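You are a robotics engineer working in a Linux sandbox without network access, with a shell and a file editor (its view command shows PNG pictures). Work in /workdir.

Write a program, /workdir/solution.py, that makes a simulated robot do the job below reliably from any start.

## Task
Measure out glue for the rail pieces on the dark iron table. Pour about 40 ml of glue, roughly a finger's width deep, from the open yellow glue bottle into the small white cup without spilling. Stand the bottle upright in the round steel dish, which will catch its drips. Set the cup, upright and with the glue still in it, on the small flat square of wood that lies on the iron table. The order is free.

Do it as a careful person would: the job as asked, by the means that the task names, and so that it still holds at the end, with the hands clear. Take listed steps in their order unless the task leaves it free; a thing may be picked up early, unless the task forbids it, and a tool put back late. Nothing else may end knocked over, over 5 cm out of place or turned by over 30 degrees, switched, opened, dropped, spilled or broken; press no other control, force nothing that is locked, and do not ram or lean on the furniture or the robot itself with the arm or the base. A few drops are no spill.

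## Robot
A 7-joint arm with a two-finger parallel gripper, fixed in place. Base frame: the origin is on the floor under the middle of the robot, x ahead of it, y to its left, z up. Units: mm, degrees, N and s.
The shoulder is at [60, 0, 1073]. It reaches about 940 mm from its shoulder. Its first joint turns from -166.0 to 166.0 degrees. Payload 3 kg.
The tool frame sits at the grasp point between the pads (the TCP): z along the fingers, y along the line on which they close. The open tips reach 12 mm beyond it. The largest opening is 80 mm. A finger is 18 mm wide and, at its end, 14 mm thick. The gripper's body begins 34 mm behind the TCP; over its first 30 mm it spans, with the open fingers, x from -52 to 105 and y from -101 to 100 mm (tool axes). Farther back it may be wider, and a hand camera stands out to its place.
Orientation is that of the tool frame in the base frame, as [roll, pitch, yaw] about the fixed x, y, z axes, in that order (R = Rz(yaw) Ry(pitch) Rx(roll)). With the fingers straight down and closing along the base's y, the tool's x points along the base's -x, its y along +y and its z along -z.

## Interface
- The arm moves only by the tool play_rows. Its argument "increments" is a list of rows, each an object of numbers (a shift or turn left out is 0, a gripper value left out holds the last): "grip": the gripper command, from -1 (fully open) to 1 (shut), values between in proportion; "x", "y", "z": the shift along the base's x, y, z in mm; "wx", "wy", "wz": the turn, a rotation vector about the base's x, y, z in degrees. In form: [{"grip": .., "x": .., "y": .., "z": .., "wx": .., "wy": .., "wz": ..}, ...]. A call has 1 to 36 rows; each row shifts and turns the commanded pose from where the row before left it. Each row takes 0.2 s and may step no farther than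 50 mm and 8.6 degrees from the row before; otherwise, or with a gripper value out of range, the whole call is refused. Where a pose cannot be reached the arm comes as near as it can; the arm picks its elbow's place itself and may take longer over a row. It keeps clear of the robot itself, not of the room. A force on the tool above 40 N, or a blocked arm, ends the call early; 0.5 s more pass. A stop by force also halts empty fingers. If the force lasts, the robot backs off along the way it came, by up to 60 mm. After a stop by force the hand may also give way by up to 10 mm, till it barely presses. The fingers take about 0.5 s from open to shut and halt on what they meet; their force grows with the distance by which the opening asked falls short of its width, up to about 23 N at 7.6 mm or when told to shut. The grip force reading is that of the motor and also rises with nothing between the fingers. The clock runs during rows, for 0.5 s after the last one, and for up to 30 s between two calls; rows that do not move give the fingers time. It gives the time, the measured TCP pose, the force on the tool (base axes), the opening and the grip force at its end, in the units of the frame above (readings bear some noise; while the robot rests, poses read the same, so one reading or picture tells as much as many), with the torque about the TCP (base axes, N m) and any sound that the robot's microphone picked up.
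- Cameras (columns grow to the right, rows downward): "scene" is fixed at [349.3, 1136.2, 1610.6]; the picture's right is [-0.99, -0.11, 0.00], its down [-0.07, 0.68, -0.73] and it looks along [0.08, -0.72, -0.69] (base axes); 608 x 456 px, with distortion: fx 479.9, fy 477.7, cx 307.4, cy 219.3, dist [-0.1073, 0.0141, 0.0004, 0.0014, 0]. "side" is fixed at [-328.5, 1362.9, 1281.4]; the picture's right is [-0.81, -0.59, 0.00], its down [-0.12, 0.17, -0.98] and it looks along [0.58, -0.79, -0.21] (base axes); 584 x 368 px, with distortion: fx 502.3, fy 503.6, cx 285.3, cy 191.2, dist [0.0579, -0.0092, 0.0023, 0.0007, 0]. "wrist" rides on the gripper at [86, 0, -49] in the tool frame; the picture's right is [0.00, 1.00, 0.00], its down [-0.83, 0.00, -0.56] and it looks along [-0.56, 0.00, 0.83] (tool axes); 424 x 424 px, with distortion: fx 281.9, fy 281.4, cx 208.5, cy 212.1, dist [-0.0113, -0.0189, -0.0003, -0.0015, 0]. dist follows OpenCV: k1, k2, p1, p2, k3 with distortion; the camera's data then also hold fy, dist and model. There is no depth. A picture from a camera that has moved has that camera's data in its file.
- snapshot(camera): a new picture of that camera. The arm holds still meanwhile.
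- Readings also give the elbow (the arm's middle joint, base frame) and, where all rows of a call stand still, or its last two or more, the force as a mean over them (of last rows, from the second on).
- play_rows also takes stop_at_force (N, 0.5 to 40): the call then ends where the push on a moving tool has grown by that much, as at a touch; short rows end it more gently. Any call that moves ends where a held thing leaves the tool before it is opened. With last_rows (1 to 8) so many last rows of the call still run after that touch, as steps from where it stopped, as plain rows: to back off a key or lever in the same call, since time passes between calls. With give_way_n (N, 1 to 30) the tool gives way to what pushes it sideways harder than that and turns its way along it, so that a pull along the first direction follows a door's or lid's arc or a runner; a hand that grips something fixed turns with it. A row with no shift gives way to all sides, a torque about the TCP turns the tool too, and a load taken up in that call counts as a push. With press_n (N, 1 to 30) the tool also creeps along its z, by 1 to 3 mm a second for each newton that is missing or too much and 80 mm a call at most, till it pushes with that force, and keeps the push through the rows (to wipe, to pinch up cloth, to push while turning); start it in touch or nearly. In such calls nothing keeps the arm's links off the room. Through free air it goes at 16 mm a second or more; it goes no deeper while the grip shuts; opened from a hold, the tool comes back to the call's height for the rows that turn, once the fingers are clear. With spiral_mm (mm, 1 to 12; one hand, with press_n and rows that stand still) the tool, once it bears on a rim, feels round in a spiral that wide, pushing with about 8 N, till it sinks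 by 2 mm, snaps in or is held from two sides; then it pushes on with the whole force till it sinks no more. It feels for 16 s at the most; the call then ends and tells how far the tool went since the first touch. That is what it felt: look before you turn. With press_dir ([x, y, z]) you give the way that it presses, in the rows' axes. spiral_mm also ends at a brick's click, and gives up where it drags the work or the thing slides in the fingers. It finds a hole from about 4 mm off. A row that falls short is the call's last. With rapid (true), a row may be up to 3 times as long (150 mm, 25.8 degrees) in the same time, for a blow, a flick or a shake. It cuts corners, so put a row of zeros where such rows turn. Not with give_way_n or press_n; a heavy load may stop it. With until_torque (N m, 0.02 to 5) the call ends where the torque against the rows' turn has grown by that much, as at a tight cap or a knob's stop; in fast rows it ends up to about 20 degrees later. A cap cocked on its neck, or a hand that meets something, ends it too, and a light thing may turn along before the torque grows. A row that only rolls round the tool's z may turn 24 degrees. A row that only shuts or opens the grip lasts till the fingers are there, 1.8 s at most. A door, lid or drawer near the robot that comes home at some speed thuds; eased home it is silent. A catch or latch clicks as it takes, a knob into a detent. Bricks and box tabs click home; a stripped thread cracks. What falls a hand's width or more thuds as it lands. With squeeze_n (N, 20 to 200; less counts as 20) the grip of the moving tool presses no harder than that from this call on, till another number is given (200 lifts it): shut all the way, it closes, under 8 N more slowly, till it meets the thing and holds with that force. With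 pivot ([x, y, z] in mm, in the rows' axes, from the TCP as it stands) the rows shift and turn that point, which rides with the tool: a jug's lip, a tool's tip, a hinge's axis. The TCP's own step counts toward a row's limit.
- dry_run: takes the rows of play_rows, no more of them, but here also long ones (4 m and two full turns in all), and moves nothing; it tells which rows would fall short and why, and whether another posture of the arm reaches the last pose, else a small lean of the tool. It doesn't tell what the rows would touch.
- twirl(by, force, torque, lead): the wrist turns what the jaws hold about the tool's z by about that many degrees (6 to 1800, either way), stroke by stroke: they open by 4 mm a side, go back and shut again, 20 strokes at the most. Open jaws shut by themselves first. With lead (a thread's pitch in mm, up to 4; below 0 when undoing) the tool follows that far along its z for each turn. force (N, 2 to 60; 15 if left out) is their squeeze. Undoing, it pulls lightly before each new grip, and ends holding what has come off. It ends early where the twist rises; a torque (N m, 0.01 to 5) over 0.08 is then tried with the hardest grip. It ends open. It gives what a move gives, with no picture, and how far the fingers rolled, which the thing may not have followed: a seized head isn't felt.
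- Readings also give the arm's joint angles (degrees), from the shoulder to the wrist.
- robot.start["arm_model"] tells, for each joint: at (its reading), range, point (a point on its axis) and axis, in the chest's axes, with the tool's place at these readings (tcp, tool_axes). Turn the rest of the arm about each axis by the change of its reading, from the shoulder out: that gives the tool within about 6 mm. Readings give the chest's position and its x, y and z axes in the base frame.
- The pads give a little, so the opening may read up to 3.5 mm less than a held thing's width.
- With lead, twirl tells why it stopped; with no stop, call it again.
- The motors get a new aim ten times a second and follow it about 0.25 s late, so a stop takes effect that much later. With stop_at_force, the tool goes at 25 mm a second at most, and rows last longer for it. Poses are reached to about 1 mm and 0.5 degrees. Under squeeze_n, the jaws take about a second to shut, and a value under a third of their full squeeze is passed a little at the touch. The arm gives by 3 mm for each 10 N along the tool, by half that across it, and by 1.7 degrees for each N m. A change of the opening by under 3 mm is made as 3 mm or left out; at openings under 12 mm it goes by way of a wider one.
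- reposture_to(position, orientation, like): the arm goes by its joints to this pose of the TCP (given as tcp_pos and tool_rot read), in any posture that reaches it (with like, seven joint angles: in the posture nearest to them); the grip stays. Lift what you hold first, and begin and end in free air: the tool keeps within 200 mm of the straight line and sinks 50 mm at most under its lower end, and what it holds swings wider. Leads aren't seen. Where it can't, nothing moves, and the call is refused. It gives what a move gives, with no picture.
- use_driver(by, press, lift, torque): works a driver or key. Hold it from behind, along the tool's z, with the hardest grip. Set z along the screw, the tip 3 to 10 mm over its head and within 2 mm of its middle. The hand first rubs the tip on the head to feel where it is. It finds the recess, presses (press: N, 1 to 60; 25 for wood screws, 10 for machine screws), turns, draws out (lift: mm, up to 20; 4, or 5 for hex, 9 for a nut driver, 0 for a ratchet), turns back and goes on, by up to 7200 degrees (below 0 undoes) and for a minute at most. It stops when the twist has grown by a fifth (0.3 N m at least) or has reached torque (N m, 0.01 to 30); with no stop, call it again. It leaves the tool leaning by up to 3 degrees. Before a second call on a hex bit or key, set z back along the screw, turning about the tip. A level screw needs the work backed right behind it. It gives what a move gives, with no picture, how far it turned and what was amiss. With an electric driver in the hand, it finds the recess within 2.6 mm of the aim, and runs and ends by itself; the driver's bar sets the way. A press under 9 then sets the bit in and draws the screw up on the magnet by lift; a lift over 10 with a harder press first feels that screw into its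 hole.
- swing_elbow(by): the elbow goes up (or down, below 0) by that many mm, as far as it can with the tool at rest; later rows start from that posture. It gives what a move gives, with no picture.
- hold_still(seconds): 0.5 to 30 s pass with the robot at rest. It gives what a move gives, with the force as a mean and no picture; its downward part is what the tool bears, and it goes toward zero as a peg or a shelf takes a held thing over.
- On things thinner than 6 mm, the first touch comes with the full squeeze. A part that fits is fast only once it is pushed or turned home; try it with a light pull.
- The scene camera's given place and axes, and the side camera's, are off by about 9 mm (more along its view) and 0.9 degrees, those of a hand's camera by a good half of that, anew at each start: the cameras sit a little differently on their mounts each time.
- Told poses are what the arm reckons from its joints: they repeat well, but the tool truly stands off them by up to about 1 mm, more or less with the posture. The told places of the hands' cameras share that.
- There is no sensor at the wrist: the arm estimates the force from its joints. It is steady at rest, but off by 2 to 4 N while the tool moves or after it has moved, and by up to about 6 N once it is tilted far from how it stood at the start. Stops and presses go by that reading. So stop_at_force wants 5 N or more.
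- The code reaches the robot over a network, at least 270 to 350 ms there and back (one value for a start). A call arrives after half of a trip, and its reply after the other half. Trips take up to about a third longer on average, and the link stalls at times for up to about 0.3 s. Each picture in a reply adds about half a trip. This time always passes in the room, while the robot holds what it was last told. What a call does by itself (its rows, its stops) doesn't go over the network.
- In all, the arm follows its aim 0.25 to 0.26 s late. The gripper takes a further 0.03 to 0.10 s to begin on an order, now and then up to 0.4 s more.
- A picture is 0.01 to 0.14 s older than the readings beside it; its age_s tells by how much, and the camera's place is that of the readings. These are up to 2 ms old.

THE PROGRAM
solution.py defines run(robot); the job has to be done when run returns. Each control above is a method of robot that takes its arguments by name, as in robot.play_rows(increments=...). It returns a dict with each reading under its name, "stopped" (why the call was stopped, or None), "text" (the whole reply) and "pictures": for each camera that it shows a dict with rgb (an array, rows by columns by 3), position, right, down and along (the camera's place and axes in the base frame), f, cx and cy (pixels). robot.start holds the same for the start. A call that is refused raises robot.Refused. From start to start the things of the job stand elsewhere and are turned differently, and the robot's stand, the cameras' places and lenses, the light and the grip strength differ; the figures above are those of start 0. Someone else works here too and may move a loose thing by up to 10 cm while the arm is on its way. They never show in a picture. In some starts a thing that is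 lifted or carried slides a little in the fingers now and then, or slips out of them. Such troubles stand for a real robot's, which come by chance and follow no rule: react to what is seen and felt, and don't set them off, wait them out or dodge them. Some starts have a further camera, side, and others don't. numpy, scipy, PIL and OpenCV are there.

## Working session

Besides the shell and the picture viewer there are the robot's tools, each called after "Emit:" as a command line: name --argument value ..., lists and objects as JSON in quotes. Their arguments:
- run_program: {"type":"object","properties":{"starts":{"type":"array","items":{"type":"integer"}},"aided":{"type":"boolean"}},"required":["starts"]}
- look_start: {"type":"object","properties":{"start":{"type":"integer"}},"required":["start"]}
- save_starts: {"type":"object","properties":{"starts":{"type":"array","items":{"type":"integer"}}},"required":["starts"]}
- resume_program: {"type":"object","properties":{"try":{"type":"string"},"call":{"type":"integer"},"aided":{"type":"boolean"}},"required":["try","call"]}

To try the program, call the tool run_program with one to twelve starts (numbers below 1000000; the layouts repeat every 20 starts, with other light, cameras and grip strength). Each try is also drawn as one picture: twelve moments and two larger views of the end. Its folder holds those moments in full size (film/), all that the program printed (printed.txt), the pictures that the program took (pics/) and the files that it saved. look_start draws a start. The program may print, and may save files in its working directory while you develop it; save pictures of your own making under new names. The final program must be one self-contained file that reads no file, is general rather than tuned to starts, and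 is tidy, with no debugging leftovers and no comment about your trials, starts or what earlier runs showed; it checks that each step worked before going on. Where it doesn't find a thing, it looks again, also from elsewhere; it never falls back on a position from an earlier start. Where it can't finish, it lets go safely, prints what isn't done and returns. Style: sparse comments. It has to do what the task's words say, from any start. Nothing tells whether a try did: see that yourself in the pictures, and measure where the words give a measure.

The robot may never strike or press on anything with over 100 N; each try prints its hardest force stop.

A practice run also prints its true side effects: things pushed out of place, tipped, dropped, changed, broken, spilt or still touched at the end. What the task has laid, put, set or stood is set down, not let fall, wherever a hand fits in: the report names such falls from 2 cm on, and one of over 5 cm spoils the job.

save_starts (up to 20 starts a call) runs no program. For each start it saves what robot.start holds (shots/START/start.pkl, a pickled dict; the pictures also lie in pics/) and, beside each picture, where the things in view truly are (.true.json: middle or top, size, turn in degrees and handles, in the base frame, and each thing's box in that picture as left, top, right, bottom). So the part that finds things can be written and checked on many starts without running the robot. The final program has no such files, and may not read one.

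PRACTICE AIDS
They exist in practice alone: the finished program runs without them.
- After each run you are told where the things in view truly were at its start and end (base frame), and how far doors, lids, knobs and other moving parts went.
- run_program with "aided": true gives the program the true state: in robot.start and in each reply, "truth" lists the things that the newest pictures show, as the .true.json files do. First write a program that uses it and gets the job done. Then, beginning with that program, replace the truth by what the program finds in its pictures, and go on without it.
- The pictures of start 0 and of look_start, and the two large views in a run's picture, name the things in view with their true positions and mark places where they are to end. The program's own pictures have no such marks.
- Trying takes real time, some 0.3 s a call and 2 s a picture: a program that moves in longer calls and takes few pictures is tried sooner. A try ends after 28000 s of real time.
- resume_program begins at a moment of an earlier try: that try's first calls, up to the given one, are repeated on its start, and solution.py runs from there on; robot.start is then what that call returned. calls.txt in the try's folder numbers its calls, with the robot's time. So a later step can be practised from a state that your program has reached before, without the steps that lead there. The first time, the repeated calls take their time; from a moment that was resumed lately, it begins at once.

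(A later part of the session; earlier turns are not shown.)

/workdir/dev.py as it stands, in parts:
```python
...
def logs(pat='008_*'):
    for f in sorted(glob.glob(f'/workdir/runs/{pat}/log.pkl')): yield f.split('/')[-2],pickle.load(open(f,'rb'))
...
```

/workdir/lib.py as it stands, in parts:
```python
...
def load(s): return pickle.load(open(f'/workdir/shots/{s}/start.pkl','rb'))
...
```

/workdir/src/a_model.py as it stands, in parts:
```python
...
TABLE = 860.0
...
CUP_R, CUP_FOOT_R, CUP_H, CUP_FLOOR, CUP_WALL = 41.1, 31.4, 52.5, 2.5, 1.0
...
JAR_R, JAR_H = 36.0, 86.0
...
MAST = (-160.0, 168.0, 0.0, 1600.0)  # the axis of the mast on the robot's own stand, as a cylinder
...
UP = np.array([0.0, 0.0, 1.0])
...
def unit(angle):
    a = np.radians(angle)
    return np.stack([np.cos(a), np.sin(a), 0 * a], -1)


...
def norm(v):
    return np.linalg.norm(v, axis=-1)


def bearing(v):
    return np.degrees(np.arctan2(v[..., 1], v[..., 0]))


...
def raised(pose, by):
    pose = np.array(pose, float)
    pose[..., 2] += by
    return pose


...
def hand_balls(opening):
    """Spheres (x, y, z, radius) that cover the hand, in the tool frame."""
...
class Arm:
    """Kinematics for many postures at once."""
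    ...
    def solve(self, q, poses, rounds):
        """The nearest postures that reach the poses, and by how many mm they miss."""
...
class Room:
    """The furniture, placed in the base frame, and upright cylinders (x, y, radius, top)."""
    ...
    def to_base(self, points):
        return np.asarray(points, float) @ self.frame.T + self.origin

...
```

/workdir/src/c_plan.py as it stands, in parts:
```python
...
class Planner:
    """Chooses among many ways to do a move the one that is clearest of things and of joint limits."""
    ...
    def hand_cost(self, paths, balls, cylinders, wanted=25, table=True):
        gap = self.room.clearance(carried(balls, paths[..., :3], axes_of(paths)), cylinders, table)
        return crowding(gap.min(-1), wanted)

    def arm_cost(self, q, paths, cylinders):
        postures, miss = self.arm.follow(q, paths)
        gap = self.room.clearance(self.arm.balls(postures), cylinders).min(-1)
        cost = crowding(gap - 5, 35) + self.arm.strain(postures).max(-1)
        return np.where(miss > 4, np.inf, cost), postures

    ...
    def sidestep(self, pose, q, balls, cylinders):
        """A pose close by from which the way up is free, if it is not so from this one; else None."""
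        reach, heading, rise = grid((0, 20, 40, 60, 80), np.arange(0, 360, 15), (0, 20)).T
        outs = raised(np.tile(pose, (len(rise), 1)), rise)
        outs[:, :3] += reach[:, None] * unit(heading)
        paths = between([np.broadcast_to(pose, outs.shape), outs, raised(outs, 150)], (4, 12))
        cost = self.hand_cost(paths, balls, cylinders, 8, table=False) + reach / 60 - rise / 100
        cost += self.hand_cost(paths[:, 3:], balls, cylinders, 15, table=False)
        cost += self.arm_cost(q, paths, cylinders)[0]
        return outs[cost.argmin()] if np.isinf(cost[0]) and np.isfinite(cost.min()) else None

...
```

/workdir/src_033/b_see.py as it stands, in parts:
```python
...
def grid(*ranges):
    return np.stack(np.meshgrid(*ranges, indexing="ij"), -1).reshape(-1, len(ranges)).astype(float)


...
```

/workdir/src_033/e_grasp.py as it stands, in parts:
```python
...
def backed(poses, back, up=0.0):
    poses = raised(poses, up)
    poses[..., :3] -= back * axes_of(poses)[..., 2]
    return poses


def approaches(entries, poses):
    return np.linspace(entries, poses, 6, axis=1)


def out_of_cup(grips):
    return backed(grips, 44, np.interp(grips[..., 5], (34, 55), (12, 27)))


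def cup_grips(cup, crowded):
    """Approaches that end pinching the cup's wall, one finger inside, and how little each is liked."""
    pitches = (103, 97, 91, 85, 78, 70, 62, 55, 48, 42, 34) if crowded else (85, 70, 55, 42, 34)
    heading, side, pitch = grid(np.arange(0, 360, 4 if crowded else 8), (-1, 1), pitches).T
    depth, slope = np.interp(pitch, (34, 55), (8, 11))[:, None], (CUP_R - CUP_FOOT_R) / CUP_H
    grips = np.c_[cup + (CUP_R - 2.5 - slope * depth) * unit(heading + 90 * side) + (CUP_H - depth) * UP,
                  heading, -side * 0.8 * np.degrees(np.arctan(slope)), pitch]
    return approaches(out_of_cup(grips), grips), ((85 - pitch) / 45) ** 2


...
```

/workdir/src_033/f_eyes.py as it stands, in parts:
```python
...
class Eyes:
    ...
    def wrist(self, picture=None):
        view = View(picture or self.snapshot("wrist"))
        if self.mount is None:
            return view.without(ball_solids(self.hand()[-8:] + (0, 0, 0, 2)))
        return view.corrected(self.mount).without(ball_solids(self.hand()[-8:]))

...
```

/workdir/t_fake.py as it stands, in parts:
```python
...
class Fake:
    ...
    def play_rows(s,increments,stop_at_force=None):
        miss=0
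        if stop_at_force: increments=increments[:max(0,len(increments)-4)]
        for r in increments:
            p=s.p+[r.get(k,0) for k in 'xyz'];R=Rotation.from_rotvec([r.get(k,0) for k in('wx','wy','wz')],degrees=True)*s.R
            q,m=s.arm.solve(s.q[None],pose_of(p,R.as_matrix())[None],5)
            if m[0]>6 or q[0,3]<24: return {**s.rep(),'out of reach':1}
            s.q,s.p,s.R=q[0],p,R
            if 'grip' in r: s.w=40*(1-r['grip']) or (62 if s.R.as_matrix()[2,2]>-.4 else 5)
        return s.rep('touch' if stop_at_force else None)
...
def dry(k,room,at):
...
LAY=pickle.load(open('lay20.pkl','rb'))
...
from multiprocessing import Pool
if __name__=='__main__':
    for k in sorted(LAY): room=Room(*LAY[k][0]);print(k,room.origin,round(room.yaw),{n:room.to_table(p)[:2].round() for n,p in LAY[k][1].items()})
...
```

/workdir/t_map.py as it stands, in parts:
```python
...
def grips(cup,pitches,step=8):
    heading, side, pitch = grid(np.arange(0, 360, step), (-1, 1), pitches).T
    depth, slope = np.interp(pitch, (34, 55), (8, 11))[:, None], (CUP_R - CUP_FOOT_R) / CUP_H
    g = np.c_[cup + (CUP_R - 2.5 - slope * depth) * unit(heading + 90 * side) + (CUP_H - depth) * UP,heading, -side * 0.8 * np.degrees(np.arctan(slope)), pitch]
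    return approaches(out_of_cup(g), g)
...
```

View /workdir/runs/049_start3006/film.png

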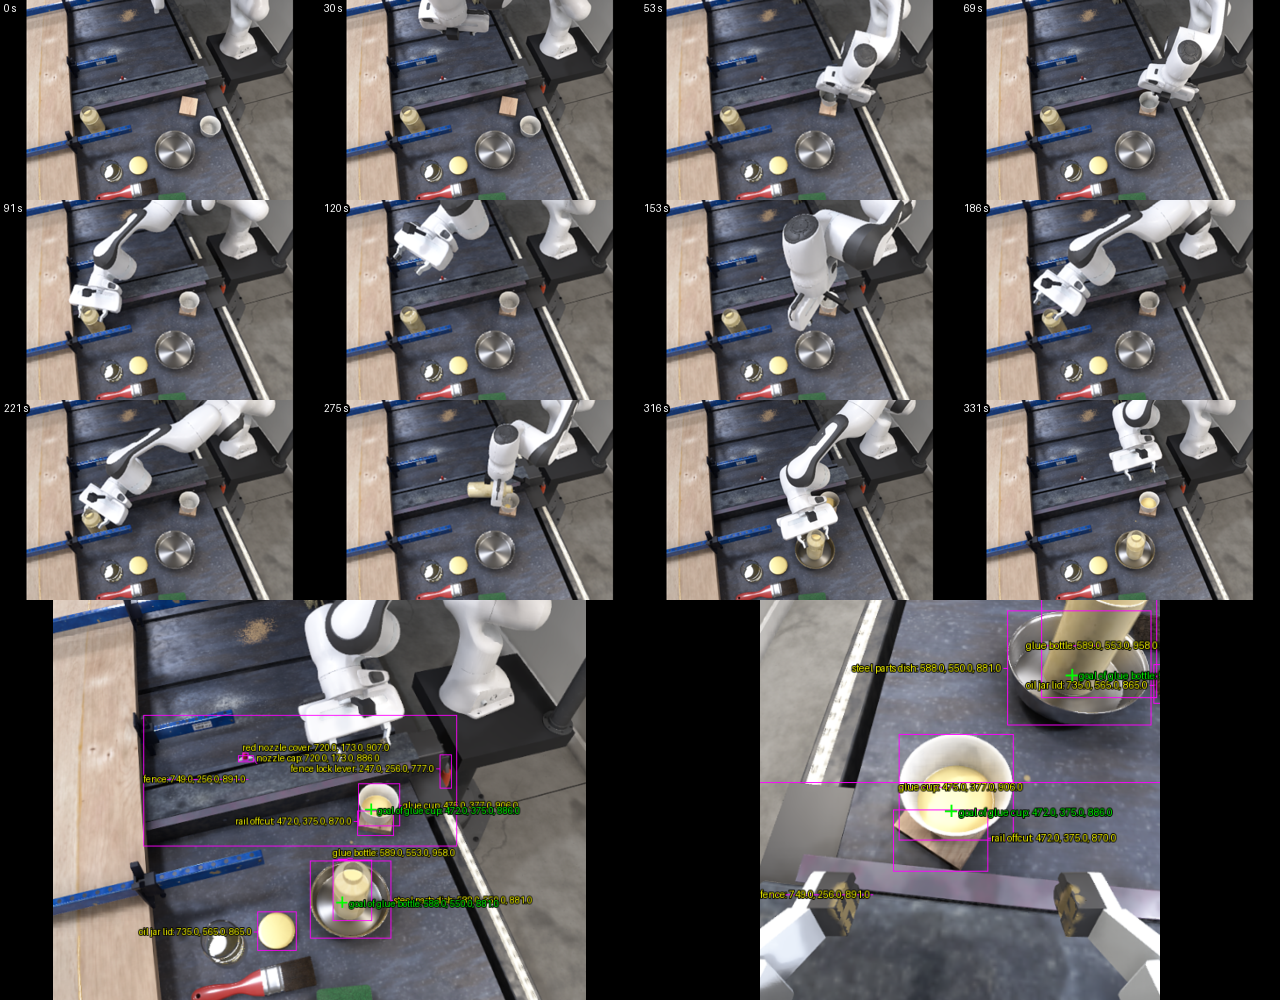

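```bash
cd /workdir && cat > t_cov.py <<'E'
from t_fake import *
slope=(CUP_R-CUP_FOOT_R)/CUP_H
def fam(cup,pitches,skews=(0,),leans=(0,),step=4):
    heading,side,pitch,skew,lean=grid(np.arange(0,360,step),(-1,1),pitches,skews,leans).T
    low=np.minimum(pitch,180-pitch)
    depth=np.interp(low,(34,55),(8,11))[:,None]
    g=np.c_[cup+(CUP_R-2.5-slope*depth)*unit(heading+90*side+skew)+(CUP_H-depth)*UP,heading,-side*(0.8*np.degrees(np.arctan(slope))+lean),pitch]
    ent=backed(g,44,np.interp(low,(34,55),(12,27)))
    return approaches(ent,g)
F={'now':dict(pitches=(103,97,91,85,78,70,62,55,48,42,34)),
   'hi':dict(pitches=(110,116,122,128)),
   'lo':dict(pitches=(28,22)),
   'lean':dict(pitches=(116,103,91,78,62,48,34,28),leans=(10,-10)),
   'skew':dict(pitches=(116,103,91,78,62,48,34,28),skews=(18,-18))}
def ok(k,p,f):
    room=Room(*LAY[k][0]);arm=ARM[k];P=Planner(arm,room);cup=room.to_base([*p,TABLE])
    cyl=[MAST,(*room.to_base([458,320,0])[:2],JAR_R+1,TABLE+JAR_H)]
    w=fam(cup,**F[f]);c=P.hand_cost(w,hand_balls(40),cyl,25)
    i=np.argsort(c)[:np.isfinite(c).sum()]
    if not len(i): return '.'
    i=i[np.unique(np.linspace(0,len(i)-1,60).astype(int))]
    ws=w[i]
    seeds=np.array([[-0.6*s*e,30,s*e,100,s*r,b,s*50] for s in(-1,1) for e in(-45,0,45) for r,b in((120,40),(20,100))])
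    idx=np.repeat(np.arange(len(ws)),len(seeds));sd=np.tile(seeds,(len(ws),1));sd[:,0]+=bearing(cup-arm.shoulder)
    paths=ws[:,::-1][idx]
    cost,_=P.arm_cost(arm.solve(sd,paths[:,0],30)[0],paths,cyl)
    m=(cost+c[i][idx]).min()
    return 'h' if not np.isfinite(m) else str(int(min(9,m)))
ARM={k:Arm(load(k)) for k in (0,18,5,7)}
XS=range(380,481,20);YS=range(150,271,15)
def row(a):
    k,y=a
    return f'{y}: '+'   '.join(''.join(ok(k,(x,y),f) if norm(np.array([x-458,y-320]))>78 else ' ' for x in XS) for f in F)
if __name__=='__main__':
    with Pool(2) as P:
        for k in ARM:
            print(k,list(F))
            for r in P.imap(row,[(k,y) for y in YS]): print(r,flush=True)
E
time python t_cov.py
```

```text
0 ['now', 'hi', 'lo', 'lean', 'skew']
150: 001111   2.....   2h....   001111   001111
165: 01hh..   ......   02....   002222   012223
180: 0222..   ......   013...   00334.   002222
195: 02223.   ......   002...   002333   002...
210: 01....   ......   002...   002...   002...
225: 02....   hhh...   003...   002...   003...
240: 0h....   hhh...   004...   00h...   00h...
255: 0h       1h       01       01       00    
270: 0        1        0        0        0     
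18 ['now', 'hi', 'lo', 'lean', 'skew']
150: 001111   2.....   245555   001111   001111
165: 012222   ......   02....   002222   0122..
180: 0222..   ......   003...   003...   002222
195: 02222.   ......   002...   002333   002...
210: 01....   ......   002...   002...   002...
225: 02....   hhh...   002...   002...   002...
240: 02....   1hh...   004...   002...   00h...
255: 01       14       01       00       00    
270: 0        0        0        0        0     
5 ['now', 'hi', 'lo', 'lean', 'skew']
150: 000111   2.....   24....   001111   000111
165: 0112..   ......   02....   002222   0122hh
180: 0222h.   ......   013...   00222.   00222h
195: 02222.   ......   002...   002222   002...
210: 01....   ......   002...   002...   002...
225: 02....   112...   002...   002...   002...
240: 02....   011...   013...   0012..   001...
255: 00       01       02       00       00    
270: 0        0        0        0        0     
7 ['now', 'hi', 'lo', 'lean', 'skew']
150: 00111h   2.....   255555   001111   001123
165: 01hh..   ......   02....   002222   0124hh
180: 0224..   ......   013...   00h...   0023hh
195: 0233h.   ......   002...   00333h   002...
210: 01....   ......   002...   002...   002...
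225: 02....   hhh...   005...   002...   005...
240: 0h....   hhh...   014...   00h...   00h...
255: 0h       3h       01       01       00    
270: 1        1        0        0        0     
real	0m56.074s
user	1m45.926s
sys	0m2.148s
```

```bash
cd /workdir && rm -rf runs/*/pics src_049 && cp -r src src_049 && python - <<'E'
import re
p='src/e_grasp.py';s=open(p).read()
s=s.replace("np.interp(grips[..., 5], (34, 55), (12, 27))","np.interp(grips[..., 5], (22, 34, 55), (6, 12, 27))")
s=s.replace("(103, 97, 91, 85, 78, 70, 62, 55, 48, 42, 34) if","(103, 97, 91, 85, 78, 70, 62, 55, 48, 42, 34, 28, 22) if")
s=s.replace("np.interp(pitch, (34, 55), (8, 11))","np.interp(pitch, (22, 34, 55), (3, 8, 11))")
open(p,'w').write(s)
E
cat > t_fake11.py <<'E'
from t_fake import *
def one9(a):
    k,p=a;room=Room(*LAY[k][0]);at=dict(LAY[k][1]);t=time.time()
    at['cup']=room.to_base([*p,TABLE])
    u,L=dry(k,room,at);u=[x for x in u if 'ml' not in x or ' 0 ml' in x]
    return f'{k} {np.round(p)} {"FAIL" if u else "ok"} {len(L)} {round(time.time()-t)}s {sorted(set(l[14:] for l in L))}'
if __name__=='__main__':
    with Pool(2) as P:
        for r in P.imap(one9,eval(sys.argv[1])): print(r,flush=True)
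E
time python t_fake11.py "[(18,(415,230)),(14,(423,217)),(14,(408,231)),(12,(420,240)),(12,(425,210)),(5,(425,230)),(11,(415,205)),(18,(425,215))]"
```

```text
multiprocessing.pool.RemoteTraceback: 
"""
Traceback (most recent call last):
  File "/workdir/t_fake11.py", line 5, in one9
    u,L=dry(k,room,at);u=[x for x in u if 'ml' not in x or ' 0 ml' in x]
        ~~~^^^^^^^^^^^
  File "/workdir/t_fake.py", line 38, in dry
    try: j.work()
         ~~~~~~^^
  File "/workdir/src/g_job.py", line 456, in work
    self.locate()
    ~~~~~~~~~~~^^
  File "/workdir/src/g_job.py", line 124, in locate
    self.eyes.seek(views[-3:])
    ~~~~~~~~~~~~~~^^^^^^^^^^^^
  File "/workdir/src/f_eyes.py", line 154, in seek
    self.find(name, views, self.guesses(name, places))
    ~~~~~~~~~^^^^^^^^^^^^^^^^^^^^^^^^^^^^^^^^^^^^^^^^^
  File "/workdir/src/f_eyes.py", line 142, in find
    place, score = self.search(name, self.uncovered(name, views), guesses)
                                     ~~~~~~~~~~~~~~^^^^^^^^^^^^^
  File "/workdir/src/f_eyes.py", line 138, in uncovered
    return [view.without(taller + self.room.overhead_bars()) for view in views]
            ^^^^^^^^^^^^
AttributeError: 'NoneType' object has no attribute 'without'
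"""

The above exception was the direct cause of the following exception:

Traceback (most recent call last):
  File "/workdir/t_fake11.py", line 9, in <module>
    for r in P.imap(one9,eval(sys.argv[1])): print(r,flush=True)
             ~~~~~~^^^^^^^^^^^^^^^^^^^^^^^^
AttributeError: 'NoneType' object has no attribute 'without'

real	0m4.759s
user	0m8.856s
sys	0m0.241s
```

```bash
cd /workdir && sed -i 's/\[2,2\]>-.4/[2,2]>-.3/' t_fake.py && time python t_fake11.py "[(18,(415,230)),(14,(423,217)),(14,(408,231)),(12,(420,240)),(12,(425,210)),(5,(425,230)),(11,(415,205)),(18,(425,215))]"
```

```text
18 [415 230] ok 1 5s ['there is no clear way to the cup.']
Still running in the background as job /tmp/bash_jobs.1000/d6c395051c8a (pid 13934).
```

```bash
cd /workdir && cat /tmp/bash_jobs.1000/d6c395051c8a/stdout; kill -- -$(cat /tmp/bash_jobs.1000/d6c395051c8a/pid); cat t_fake10.py; timeout 60 python t_fake10.py 14 423 217 60 | head -70
```

```text
18 [415 230] ok 1 5s ['there is no clear way to the cup.']
from t_fake import *
import traceback
k=int(sys.argv[1]);room=Room(*LAY[k][0]);at=dict(LAY[k][1]);at['cup']=room.to_base([float(sys.argv[2]),float(sys.argv[3]),TABLE])
go=Mover.go;N=[0]
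def go2(s,corners,*a,**kw):
    c=np.array(corners).reshape(-1,6)[-1];who=[f.name for f in traceback.extract_stack()][-4:-1]
    try: return go(s,corners,*a,**kw)
    except Blocked: print('SHORT',file=sys.stderr);raise
    finally:
        if 'close_in' not in who: print(who,(room.to_table(c[:3])-(0,0,860)).round(),round(wrap(c[3]-room.yaw)),c[4:].round(),s.q.round(),file=sys.stderr);N[0]+=1
        if N[0]>int(sys.argv[4]): os._exit(0)
Mover.go=go2
print(dry(k,room,at))['dry', 'work', 'survey'] [ 119. -121.  430.] -170 [ 0. 92.] [ 29. -28.  -7. 115.  -4.  91.  13.]
['visit', 'reach', 'reach_any'] [247. 223. 363.] 135 [ 0. 68.] [35. 34.  3. 50. 20. 99. 86.]
['visit', 'reach', 'reach_any'] [197. 122. 348.] -165 [ 0. 80.] [33. 13.  6. 80.  3. 96. 24.]
['visit', 'reach', 'reach_any'] [289. -10. 363.] -110 [ 0. 68.] [ 25.  22.   6.  65. -17. 110. -42.]
['dry', 'work', 'recover'] [290.  -7. 382.] -110 [-0. 68.] [ 26.  24.   6.  59. -17. 114. -43.]
['take', 'reach', 'reach_any'] [ 375. -142.  149.] 31 [ 0. 14.] [ 14.  11.  -8. 127. 142.  40.  26.]
['<lambda>', 'put', 'take'] [ 442. -102.  112.] 31 [-0. 14.] [ 16.  25.  -7. 112. 146.  38.  26.]
['put', 'hover', 'carry'] [ 442. -102.  197.] 31 [-0. 14.] [ 16.  18.  -6. 110. 139.  30.  34.]
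['put', 'hover', 'carry'] [179. 312. 164.] 79 [-0. 14.] [ 37.  22.  13. 110. 128.  35.  34.]
['<lambda>', 'put', 'set_down'] [179. 312. 164.] 79 [-0. 14.] [ 37.  22.  13. 110. 128.  35.  34.]
['<lambda>', 'put', 'set_down'] [179. 312. 146.] 79 [-0. 14.] [ 37.  23.  13. 110. 129.  36.  32.]
['put', 'set_down', 'let_go'] [173. 286. 208.] 79 [-0. 14.] [ 35.  14.  13. 115. 124.  35.  39.]
['take', 'reach', 'reach_any'] [162. 229. 365.] 79 [-0. 14.] [ 33.  -5.  12. 120. 104.  33.  66.]
['take', 'reach', 'reach_any'] [375. 186.  72.] -12 [ 8. 22.] [ 61.  43. -26.  92. -88.  35. -41.]
['<lambda>', 'put', 'take'] [409. 180.  62.] -12 [ 8. 22.] [ 57.  48. -26.  86. -87.  32. -43.]
['put_aside', 'set_back', 'let_go'] [369. 186.  74.] -12 [ 8. 22.] [ 62.  42. -26.  94. -89.  35. -40.]
['take', 'reach', 'reach_any'] [375. 186.  72.] -12 [ 8. 22.] [ 61.  43. -26.  92. -88.  35. -41.]
['<lambda>', 'put', 'take'] [409. 180.  62.] -12 [ 8. 22.] [ 57.  48. -26.  86. -87.  32. -43.]
['put_aside', 'set_back', 'let_go'] [369. 186.  74.] -12 [ 8. 22.] [ 62.  42. -26.  94. -89.  35. -40.]
['take', 'reach', 'reach_any'] [375. 186.  72.] -12 [ 8. 22.] [ 61.  43. -26.  92. -88.  35. -41.]
['<lambda>', 'put', 'take'] [409. 180.  62.] -12 [ 8. 22.] [ 57.  48. -26.  86. -87.  32. -43.]
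['put_aside', 'set_back', 'let_go'] [369. 186.  74.] -12 [ 8. 22.] [ 62.  43. -26.  94. -89.  35. -40.]
['take', 'reach', 'reach_any'] [375. 186.  72.] -12 [ 8. 22.] [ 61.  43. -26.  92. -88.  35. -41.]
['<lambda>', 'put', 'take'] [409. 180.  62.] -12 [ 8. 22.] [ 57.  48. -26.  86. -87.  32. -43.]
```

```bash
cd /workdir && python - <<'E'
p='src/c_plan.py';s=open(p).read()
s=s.replace("grid((0, 20, 40, 60, 80), np.arange(0, 360, 15), (0, 20)).T","grid(np.arange(0, 161, 20), np.arange(0, 360, 15), (0, 20)).T")
s=s.replace("raised(outs, 150)], (4, 12))","raised(outs, 150)], (8, 12))").replace("paths[:, 3:], balls, cylinders, 15","paths[:, 7:], balls, cylinders, 15")
open(p,'w').write(s)
E
time timeout 400 python t_fake11.py "[(18,(415,230)),(14,(423,217)),(14,(408,231)),(12,(420,240)),(12,(425,210)),(5,(425,230)),(11,(415,205)),(18,(425,215))]"
```

```text
18 [415 230] ok 1 5s ['there is no clear way to the cup.']
14 [423 217] ok 1 9s ['there is no clear way to the cup.']
14 [408 231] ok 1 5s ['there is no clear way to the cup.']
12 [420 240] FAIL 18 3s ['', 'there is no clear way to the cup.']
12 [425 210] FAIL 18 5s ['', 'there is no clear way to the cup.']
5 [425 230] FAIL 18 4s ['', 'there is no clear way to the cup.']
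11 [415 205] ok 1 5s ['there is no clear way to the cup.']
18 [425 215] FAIL 18 5s ['', 'there is no clear way to the cup.']
real	0m20.943s
user	0m39.549s
sys	0m0.534s
```

```bash
cd /workdir && python - <<'E'
s=open('t_cov.py').read()
s=s.replace("np.interp(low,(34,55),(8,11))","np.interp(low,(16,22,34,55),(0,3,8,11))").replace("np.interp(low,(34,55),(12,27))","np.interp(low,(16,22,34,55),(5,6,12,27))")
a=s.index("F={");b=s.index("def ok")
s=s[:a]+"""F={'lo':dict(pitches=(103,97,91,85,78,70,62,55,48,42,34,28,22)),
   '16':dict(pitches=(16,)),
   'lo skew':dict(pitches=(34,28,22),skews=(25,-25)),
   'lo lean':dict(pitches=(34,28,22),leans=(-8,-16)),
   '16 lean':dict(pitches=(16,),leans=(-8,))}
"""+s[b:]
s=s.replace("range(380,481,20)","range(410,491,10)").replace("range(150,271,15)","range(165,256,10)").replace("(0,18,5,7)","(0,18,5)")
open('t_cov.py','w').write(s)
E
time python t_cov.py
```

```text
0 ['lo', '16', 'lo skew', 'lo lean', '16 lean']
165: 2hhh.....   23.......   136665555   223444444   124......
175: 2222222..   124......   013......   135544444   123......
185: 22222....   123......   012......   123333333   1134.....
195: 122223...   0124.....   012......   123333334   1234.....
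205: 12.......   0124.....   002......   12235....   0124.....
215: 13.......   0124.....   002......   12.......   0123.....
225: 23.......   123......   012......   124......   0134.....
235: 2........   124......   013......   12.......   013h.....
245: 3..    ..   13h    ..   01.    ..   13.    ..   013    ..
255: 2           1           0           1           0        
18 ['lo', '16', 'lo skew', 'lo lean', '16 lean']
165: 12222222.   23hhhhhhh   124444444   234444444   124......
175: 22222....   124......   013......   124444444   123......
185: 222222...   123......   012......   123333333   0134.....
195: 122222...   0134.....   012......   123333333   0124.....
205: 12.......   0124.....   001......   12335....   0123.....
215: 12.......   0134.....   001......   12.......   0123.....
225: 13.......   0135.....   012......   124......   0134.....
235: 2........   124......   013......   02.......   0136.....
245: 3..    ..   135    ..   01.    ..   12.    ..   013    ..
255: 1           1           0           0           0        
5 ['lo', '16', 'lo skew', 'lo lean', '16 lean']
165: 1122.....   23.......   13hhhhhhh   122444444   124......
175: 22225hh..   124......   013......   122333333   123......
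185: 22222h...   123......   012......   222222222   1135.....
195: 122222...   0135.....   012......   122333333   2236.....
205: 12.......   1135.....   002......   12223....   124h.....
215: 12.......   1124.....   012......   12.......   2234.....
225: 13.......   113......   012......   125......   0134.....
235: 2........   123......   013......   12.......   023h.....
245: 2..    ..   234    ..   12.    ..   12.    ..   023    ..
255: 0           2           1           1           1        
real	0m36.803s
user	1m9.559s
sys	0m0.886s
```

```bash
cd /workdir && cat > z_low.py <<'E'

_cg=cup_grips
_n=[0]
def cup_grips(cup,crowded):
    w,c=_cg(cup,True);_n[0]+=1
    return w,c+np.where(w[:,-1,5]<25,-5,0)*(_n[0]<4)
E
cat src/*.py z_low.py z_log.py > solution.py
```

```text
(no output)
```

Emit:
run_program --starts '[4014,4018,4012]' --aided true

```text
start 4014: the program ran to its end; ended at 189 s after 144 calls; force stops 0; side effects: none; picture: runs/050_start4014/film.png
truly, at the start (base frame, mm): glue bottle middle [764.0, 154.0, 944.0], turned 124.0 degrees; glue cup middle [677.0, 434.0, 886.0], turned 21.0 degrees; steel parts dish middle [500.0, 570.0, 881.0], turned 90.0 degrees; rail offcut middle [501.0, 369.0, 870.0], turned 15.0 degrees; red nozzle cover middle [670.0, 173.0, 907.0], turned 90.0 degrees; nozzle cap middle [670.0, 173.0, 886.0], turned 90.0 degrees; fence middle [699.0, 256.0, 891.0], slid to 0.0 (shut -920.0, open 570.0)
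truly, at the end (base frame, mm): glue bottle middle [498.0, 572.0, 958.0], turned -146.0 degrees; glue cup middle [497.0, 369.0, 906.0], turned 35.0 degrees; steel parts dish middle [500.0, 570.0, 881.0], turned 90.0 degrees; rail offcut middle [501.0, 369.0, 870.0], turned 15.0 degrees; fence middle [699.0, 256.0, 891.0], slid to 0.0 (shut -920.0, open 570.0); red nozzle cover middle [670.0, 173.0, 907.0], turned 90.0 degrees; nozzle cap middle [670.0, 173.0, 886.0], turned 90.0 degrees; oil jar lid middle [685.0, 565.0, 865.0], turned 90.0 degrees; upper right bar clamp pull pin middle [873.0, 464.0, 934.0], slid to -0.0 (shut 0.0, open 7.0); upper right bar clamp tail stop middle [882.0, 464.0, 986.0], slid to 0.0 (shut -337.0, open 180.0); jar of finishing oil middle [780.0, 575.0, 903.0], turned 90.0 degrees; middle bar clamp pull pin middle [873.0, 52.0, 964.0], slid to -0.0 (shut 0.0, open 7.0); fence lock lever middle [197.0, 256.0, 777.0], turned to -0.0 degrees (shut 0.0, open 75.0); oil brush middle [745.0, 650.0, 868.0], turned 178.0 degrees; middle bar clamp tail stop middle [882.0, 52.0, 912.0], slid to 0.0 (shut -337.0, open 180.0)
truly, parts that move: fence slides from -920 (shut) to 570 (open) mm: 0 at the start, 0 to 0 on the way, 0 at the end; upper right bar clamp tail stop slides from -337 (shut) to 180 (open) mm: 0 at the start, 0 to 0 on the way, 0 at the end; upper right bar clamp pull pin slides from 0 (shut) to 7 (open) mm: -0 at the start, -0 to -0 on the way, -0 at the end; middle bar clamp pull pin slides from 0 (shut) to 7 (open) mm: -0 at the start, -0 to -0 on the way, -0 at the end; middle bar clamp tail stop slides from -337 (shut) to 180 (open) mm: 0 at the start, 0 to 0 on the way, 0 at the end; fence lock lever turns from 0 (shut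) to 75 (open) degrees: -0 at the start, -0 to -0 on the way, -0 at the end
Done, with about 44 ml in the cup.

start 4018: the program ran to its end; ended at 193 s after 148 calls; force stops 0; side effects: none; picture: runs/050_start4018/film.png
truly, at the start (base frame, mm): glue bottle middle [770.0, -312.0, 944.0], turned 21.0 degrees; glue cup middle [730.0, -201.0, 886.0], turned 129.0 degrees; steel parts dish middle [692.0, 45.0, 881.0], turned 110.0 degrees; rail offcut middle [543.0, -74.0, 870.0], turned 165.0 degrees; red nozzle cover middle [561.0, -387.0, 907.0], turned 45.0 degrees
truly, at the end (base frame, mm): glue bottle middle [692.0, 47.0, 958.0], turned 109.0 degrees; glue cup middle [546.0, -77.0, 906.0], turned 128.0 degrees; steel parts dish middle [692.0, 45.0, 881.0], turned 110.0 degrees; rail offcut middle [543.0, -74.0, 870.0], turned 165.0 degrees; fence middle [640.0, -348.0, 891.0], slid to 0.0 (shut -920.0, open 570.0); oil jar lid middle [849.0, -120.0, 865.0], turned 45.0 degrees; fence lock lever middle [285.0, 6.0, 777.0], turned to -0.0 degrees (shut 0.0, open 75.0); jar of finishing oil middle [923.0, -180.0, 903.0], turned 45.0 degrees; upper right bar clamp pull pin middle [910.0, -325.0, 934.0], slid to -0.0 (shut 0.0, open 7.0); upper right bar clamp tail stop middle [917.0, -331.0, 986.0], slid to 0.0 (shut -337.0, open 180.0); oil brush middle [951.0, -103.0, 868.0], turned 133.0 degrees; wax sponge middle [905.0, 57.0, 876.0]
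truly, parts that move: upper right bar clamp tail stop slides from -337 (shut) to 180 (open) mm: 0 at the start, 0 to 0 on the way, 0 at the end; upper right bar clamp pull pin slides from 0 (shut) to 7 (open) mm: -0 at the start, -0 to -0 on the way, -0 at the end; fence slides from -920 (shut) to 570 (open) mm: 0 at the start, 0 to 0 on the way, 0 at the end; right bar clamp pull pin slides from 0 (shut) to 7 (open) mm: -0 at the start, -0 to -0 on the way, -0 at the end; middle bar clamp tail stop slides from -337 (shut) to 180 (open) mm: 0 at the start, 0 to 0 on the way, 0 at the end; fence lock lever turns from 0 (shut) to 75 (open) degrees: -0 at the start, -0 to -0 on the way, -0 at the end
Done, with about 45 ml in the cup.

start 4012: the program ran to its end; ended at 269 s after 198 calls; force stops 0; side effects: none; picture: runs/050_start4012/film.png
truly, at the start (base frame, mm): glue bottle middle [572.0, 414.0, 944.0], turned 16.0 degrees; glue cup middle [687.0, 419.0, 886.0], turned -107.0 degrees; steel parts dish middle [434.0, 580.0, 881.0], turned 117.0 degrees; rail offcut middle [447.0, 385.0, 870.0], turned -5.0 degrees
truly, at the end (base frame, mm): glue bottle middle [436.0, 576.0, 958.0], turned 59.0 degrees; glue cup middle [447.0, 386.0, 906.0], turned -93.0 degrees; steel parts dish middle [434.0, 580.0, 881.0], turned 117.0 degrees; rail offcut middle [447.0, 385.0, 870.0], turned -5.0 degrees; fence middle [699.0, 256.0, 891.0], slid to 0.0 (shut -920.0, open 570.0); red nozzle cover middle [670.0, 173.0, 907.0], turned 90.0 degrees; nozzle cap middle [670.0, 173.0, 886.0], turned 90.0 degrees; oil jar lid middle [685.0, 565.0, 865.0], turned 90.0 degrees; jar of finishing oil middle [780.0, 575.0, 903.0], turned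 90.0 degrees; fence lock lever middle [197.0, 256.0, 777.0], turned to -0.0 degrees (shut 0.0, open 75.0); upper right bar clamp pull pin middle [873.0, 464.0, 934.0], slid to -0.0 (shut 0.0, open 7.0); upper right bar clamp tail stop middle [882.0, 464.0, 986.0], slid to 0.0 (shut -337.0, open 180.0); oil brush middle [745.0, 650.0, 868.0], turned 178.0 degrees; wax sponge middle [600.0, 730.0, 876.0]
truly, parts that move: upper right bar clamp tail stop slides from -337 (shut) to 180 (open) mm: 0 at the start, 0 to 0 on the way, 0 at the end; fence slides from -920 (shut) to 570 (open) mm: 0 at the start, 0 to 0 on the way, 0 at the end; upper right bar clamp pull pin slides from 0 (shut) to 7 (open) mm: -0 at the start, -0 to -0 on the way, -0 at the end; middle bar clamp tail stop slides from -337 (shut) to 180 (open) mm: 0 at the start, 0 to 0 on the way, 0 at the end; fence lock lever turns from 0 (shut) to 75 (open) degrees: -0 at the start, -0 to -0 on the way, -0 at the end
Trying again: there is no clear way for the cup to the wood.
Done, with about 44 ml in the cup.
```

```bash
cd /workdir && for s in 4014 4018 4012; do echo == $s; grep -v "^   [0-9.]* [0-9.]* [-0-9.]* *$" runs/050_start$s/out.txt | cut -c1-150 | head -24; done
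```

```text
== 4014
   seek 5 b[-2. -1.  0.] c[-2.  0.  0.] d[-1.  0.  0.] w[-1.  1.  0.] True
23.5 put cup [ 590.  253. 1223. -111.   -0.   68.] 79.9 0.0
23.5 take cup [ 590.  253. 1223. -111.   -0.   68.] 79.9 0.0
   rev {} b[-2. -1.  0.] c[-2.  0.  0.] d[-1.  0.  0.] w[-1.  1.  0.]
   MOVED glue cup [677.0, 434.0, 886.0] [674.0, 435.0, 887.0] 1 47.5
49.4 hover wood [638. 428. 916.  96.  -9.  62.] 4.1 42.5
54.1 set_down wood [464. 357. 973. 108.  -9.  62.] 3.8 42.1
   rev {} b[-2. -1.  0.] d[-1.  0.  0.] w[-1.  1.  0.]
   rev {} b[-2. -1.  0.] d[-1.  0.  0.] w[-1.  1.  0.]
   stop 63.7 stopped in row 19: the force on the tool changed by as much  [464.5, 356.5, 922.2] 4.1 [-1.4, -2.1, 1.5]
   rev {} b[-2. -1.  0.] d[-1.  0.  0.] w[-1.  1.  0.]
   rev {} b[-2. -1.  0.] c[3. 1. 0.] d[-1.  0.  0.] w[-1.  1.  0.]
68.5 pour [465. 335. 987. 108.  -8.  62.] 40.1 0.0
68.5 take bottle [465. 335. 987. 108.  -8.  62.] 40.1 0.0
   rev {'b': 2} b[ 0. -0.  0.] c[3. 1. 0.] d[-1.  0.  0.] w[-1.  1.  0.]
   hold [-96.6   0.9  26.1] 14.1
   rev {} c[3. 1. 0.] d[-1.  0.  0.] w[-1.  1.  0.]
104.3 trickle [ 554.  330. 1043.  144.    1.   64.] 61.9 41.6
159.3 put bottle [ 572.  315. 1072.  145.    0.   14.] 61.9 41.7
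159.3 hover dish [ 572.  315. 1072.  145.    0.   14.] 61.9 41.7
165.1 set_down dish [ 500.  570. 1023.  121.    0.   14.] 61.9 41.1
   rev {} c[-0.  0.  0.] d[-1.  0.  0.] w[-1.  1.  0.]
   rev {} c[-0.  0.  0.] d[-1.  0.  0.] w[-1.  1.  0.]
   stop 174.8 stopped in row 18: the force on the tool changed by as much  [499.3, 569.8, 974.2] 61.9 [0.9, -2.8, -1.3]
== 4018
   seek 5 b[2. 1. 0.] c[3. 2. 0.] d[1. 1. 0.] w[3. 1. 0.] True
21.6 put cup [ 570. -283. 1224. -155.   -0.   68.] 80.0 0.2
21.6 take cup [ 570. -283. 1224. -155.   -0.   68.] 80.0 0.2
   rev {'c': 2} b[2. 1. 0.] c[0. 2. 0.] d[1. 1. 0.] w[3. 1. 0.]
47.0 hover wood [ 700. -178.  923. -116.    8.   22.] 4.8 28.0
54.9 set_down wood [ 512.  -58.  980. -116.    8.   22.] 4.6 27.9
   rev {} b[2. 1. 0.] d[1. 1. 0.] w[3. 1. 0.]
   rev {} b[2. 1. 0.] d[1. 1. 0.] w[3. 1. 0.]
   stop 63.9 stopped in row 18: the force on the tool changed by as much  [512.9, -58.0, 930.1] 4.6 [0.2, -1.4, 5.9]
   rev {} b[2. 1. 0.] d[1. 1. 0.] w[3. 1. 0.]
   rev {'c': 3} b[2. 1. 0.] c[-0.  1.  0.] d[1. 1. 0.] w[3. 1. 0.]
68.2 pour [ 529.  -20.  952. -116.    8.   22.] 39.6 0.0
68.2 take bottle [ 529.  -20.  952. -116.    8.   22.] 39.6 0.0
   rev {'b': 1} b[ 2. -0.  0.] c[-0.  1.  0.] d[1. 1. 0.] w[3. 1. 0.]
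   hold [-105.9    0.1   29.5] 14.0
   hold [-108.6    1.5   26.8] 12.3
   rev {} c[-0.  1.  0.] d[1. 1. 0.] w[3. 1. 0.]
110.0 trickle [ 574. -126. 1040.  120.   -0.   62.] 61.0 26.3
164.2 put bottle [ 593. -157. 1084.  120.   -0.   13.] 61.0 26.2
164.2 hover dish [ 593. -157. 1084.  120.   -0.   13.] 61.0 26.2
169.4 set_down dish [ 691.   44. 1035.   84.   -0.   12.] 61.0 26.2
   rev {} c[1. 1. 0.] d[1. 1. 0.] w[3. 1. 0.]
   rev {} c[1. 1. 0.] d[1. 1. 0.] w[3. 1. 0.]
   stop 179.1 stopped in row 19: the force on the tool changed by as much  [692.0, 43.9, 985.5] 61.0 [-0.1, 1.3, -0.6]
== 4012
   seek 5 b[-0.  0.  0.] c[-1.  1.  0.] d[-1.  0.  0.] w[0. 1. 0.] True
24.2 put cup [ 596.  247. 1223. -111.   -0.   68.] 80.0 0.0
24.2 take cup [ 596.  247. 1223. -111.   -0.   68.] 80.0 0.0
   rev {'c': 1} b[-0.  0.  0.] c[-0.  0.  0.] d[-1.  0.  0.] w[0. 1. 0.]
47.0 hover wood [ 715.  402.  915. -116.   -9.   97.] 4.4 40.9
Trying again: there is no clear way for the cup to the wood.
47.0 put_aside [ 715.  402.  915. -116.   -9.   97.] 4.4 40.9
47.0 hover [ 715.  402.  915. -116.   -9.   97.] 4.4 40.9
55.9 set_down [ 722.  402.  952. -116.   -9.   97.] 4.4 40.8
   stop 63.2 stopped in row 19: the force on the tool changed by as much  [721.6, 401.4, 903.3] 4.4 [0.1, -1.9, 2.7]
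66.8 put bottle [ 725.  394.  973. -116.   -8.   97.] 40.4 0.1
66.8 take bottle [ 725.  394.  973. -116.   -8.   97.] 40.4 0.1
   rev {'b': 1} b[-1.  0.  0.] c[-3.  1.  0.] d[-1.  0.  0.] w[0. 1. 0.]
   hold [-96.    1.2  27. ] 13.9
93.3 hover dish [567. 414. 971.  48.  -0.  14.] 61.0 40.1
100.4 set_down dish [ 431.  578. 1023.   84.    0.   14.] 61.0 40.2
   rev {} c[-3.  1.  0.] d[-1.  0.  0.] w[0. 1. 0.]
   rev {} c[-3.  1.  0.] d[-1.  0.  0.] w[0. 1. 0.]
   stop 110.3 stopped in row 19: the force on the tool changed by as much  [430.8, 578.0, 973.8] 61.0 [2.5, -0.1, -0.8]
   rev {} c[-3.  1.  0.] d[-1.  0.  0.] w[0. 1. 0.]
   rev {'b': 2} b[0. 0. 0.] c[-3.  1.  0.] d[-1.  0.  0.] w[0. 1. 0.]
115.5 put cup [ 428.  551. 1065.   84.    0.   14.] 80.0 0.0
115.5 take cup [ 428.  551. 1065.   84.    0.   14.] 80.0 0.0
   rev {'c': 3} b[0. 0. 0.] c[-1. -0.  0.] d[-1.  0.  0.] w[0. 1. 0.]
```

View /workdir/runs/050_start4012/film.png

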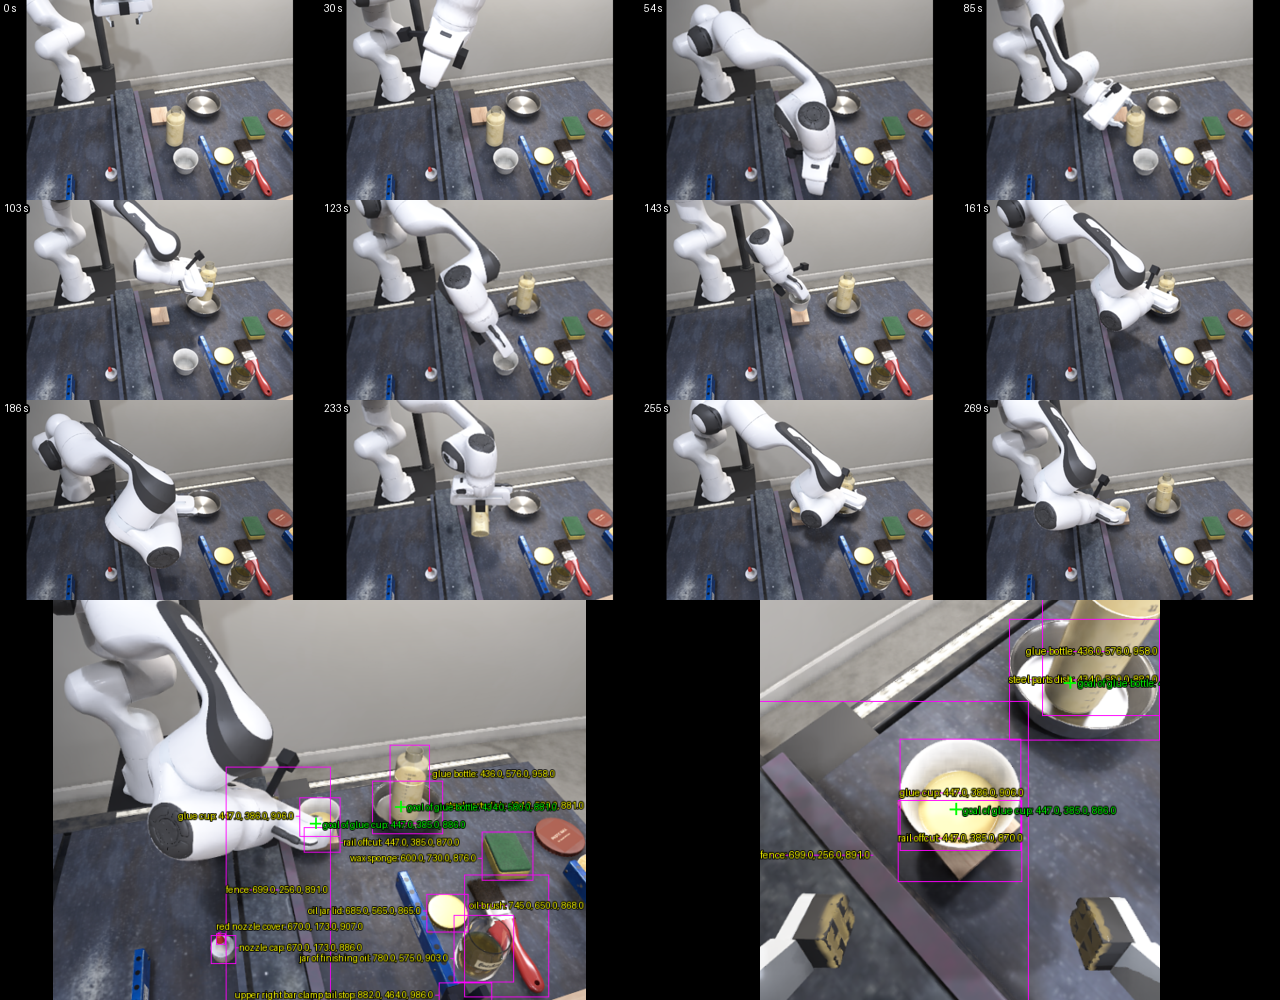

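```bash
cd /workdir && python - <<'E'
import glob,cv2,numpy as np
rows=[]
for s in (4012,4014,4018):
    f=sorted(glob.glob(f'runs/050_start{s}/pics/*wrist.png'));print(len(f),f[0],f[-1])
    rows.append(np.vstack([cv2.imread(x)[270:] for x in (f[0],f[-1])]))
cv2.imwrite('v/pads.png',np.hstack(rows))
E
```

```text
83 runs/050_start4012/pics/000_wrist.png runs/050_start4012/pics/220_wrist.png
65 runs/050_start4014/pics/000_wrist.png runs/050_start4014/pics/165_wrist.png
65 runs/050_start4018/pics/000_wrist.png runs/050_start4018/pics/169_wrist.png
```

View /workdir/v/pads.png

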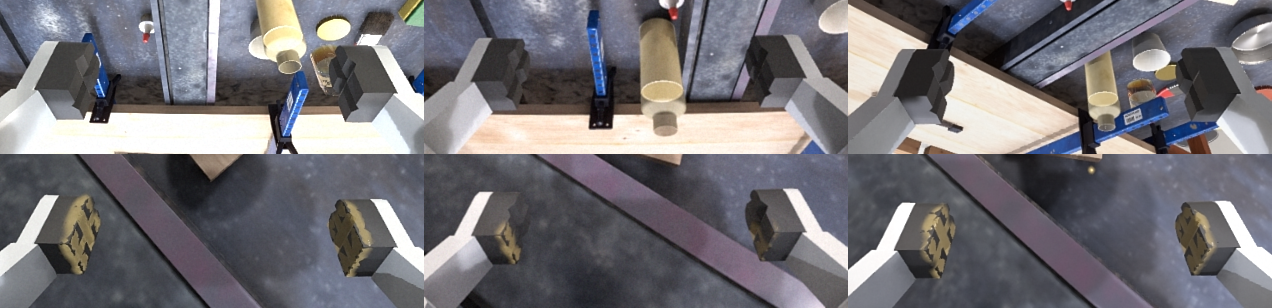

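```bash
cd /workdir && cat > t_pad.py <<'E'
from dev import *
n,L=next(logs('050_start4012'))
W=[e for e in L if e[1]=='wrist']
ims=[]
last=None
for e in W:
    key=(e[0],e[5]['held'])
    if key!=last or 'trickle' in e[0] and len(ims)%1==0 and e[5]['tilt']>70:
        im=e[2]['rgb'][230:,:,::-1].copy();cv2.putText(im,f"{e[3]['time_s']} {e[0][-22:]} {e[5]['tilt']:.0f}",(3,14),0,.5,(0,0,255),1);ims.append(cv2.resize(im,None,fx=.75,fy=.75))
    last=key
print(len(ims));ims=ims[-32:]
ims+=[0*ims[0]]*(-len(ims)%4)
cv2.imwrite('v/pads.png',np.vstack([np.hstack(ims[i:i+4]) for i in range(0,len(ims),4)]))
E
python t_pad.py
```

```text
40
```

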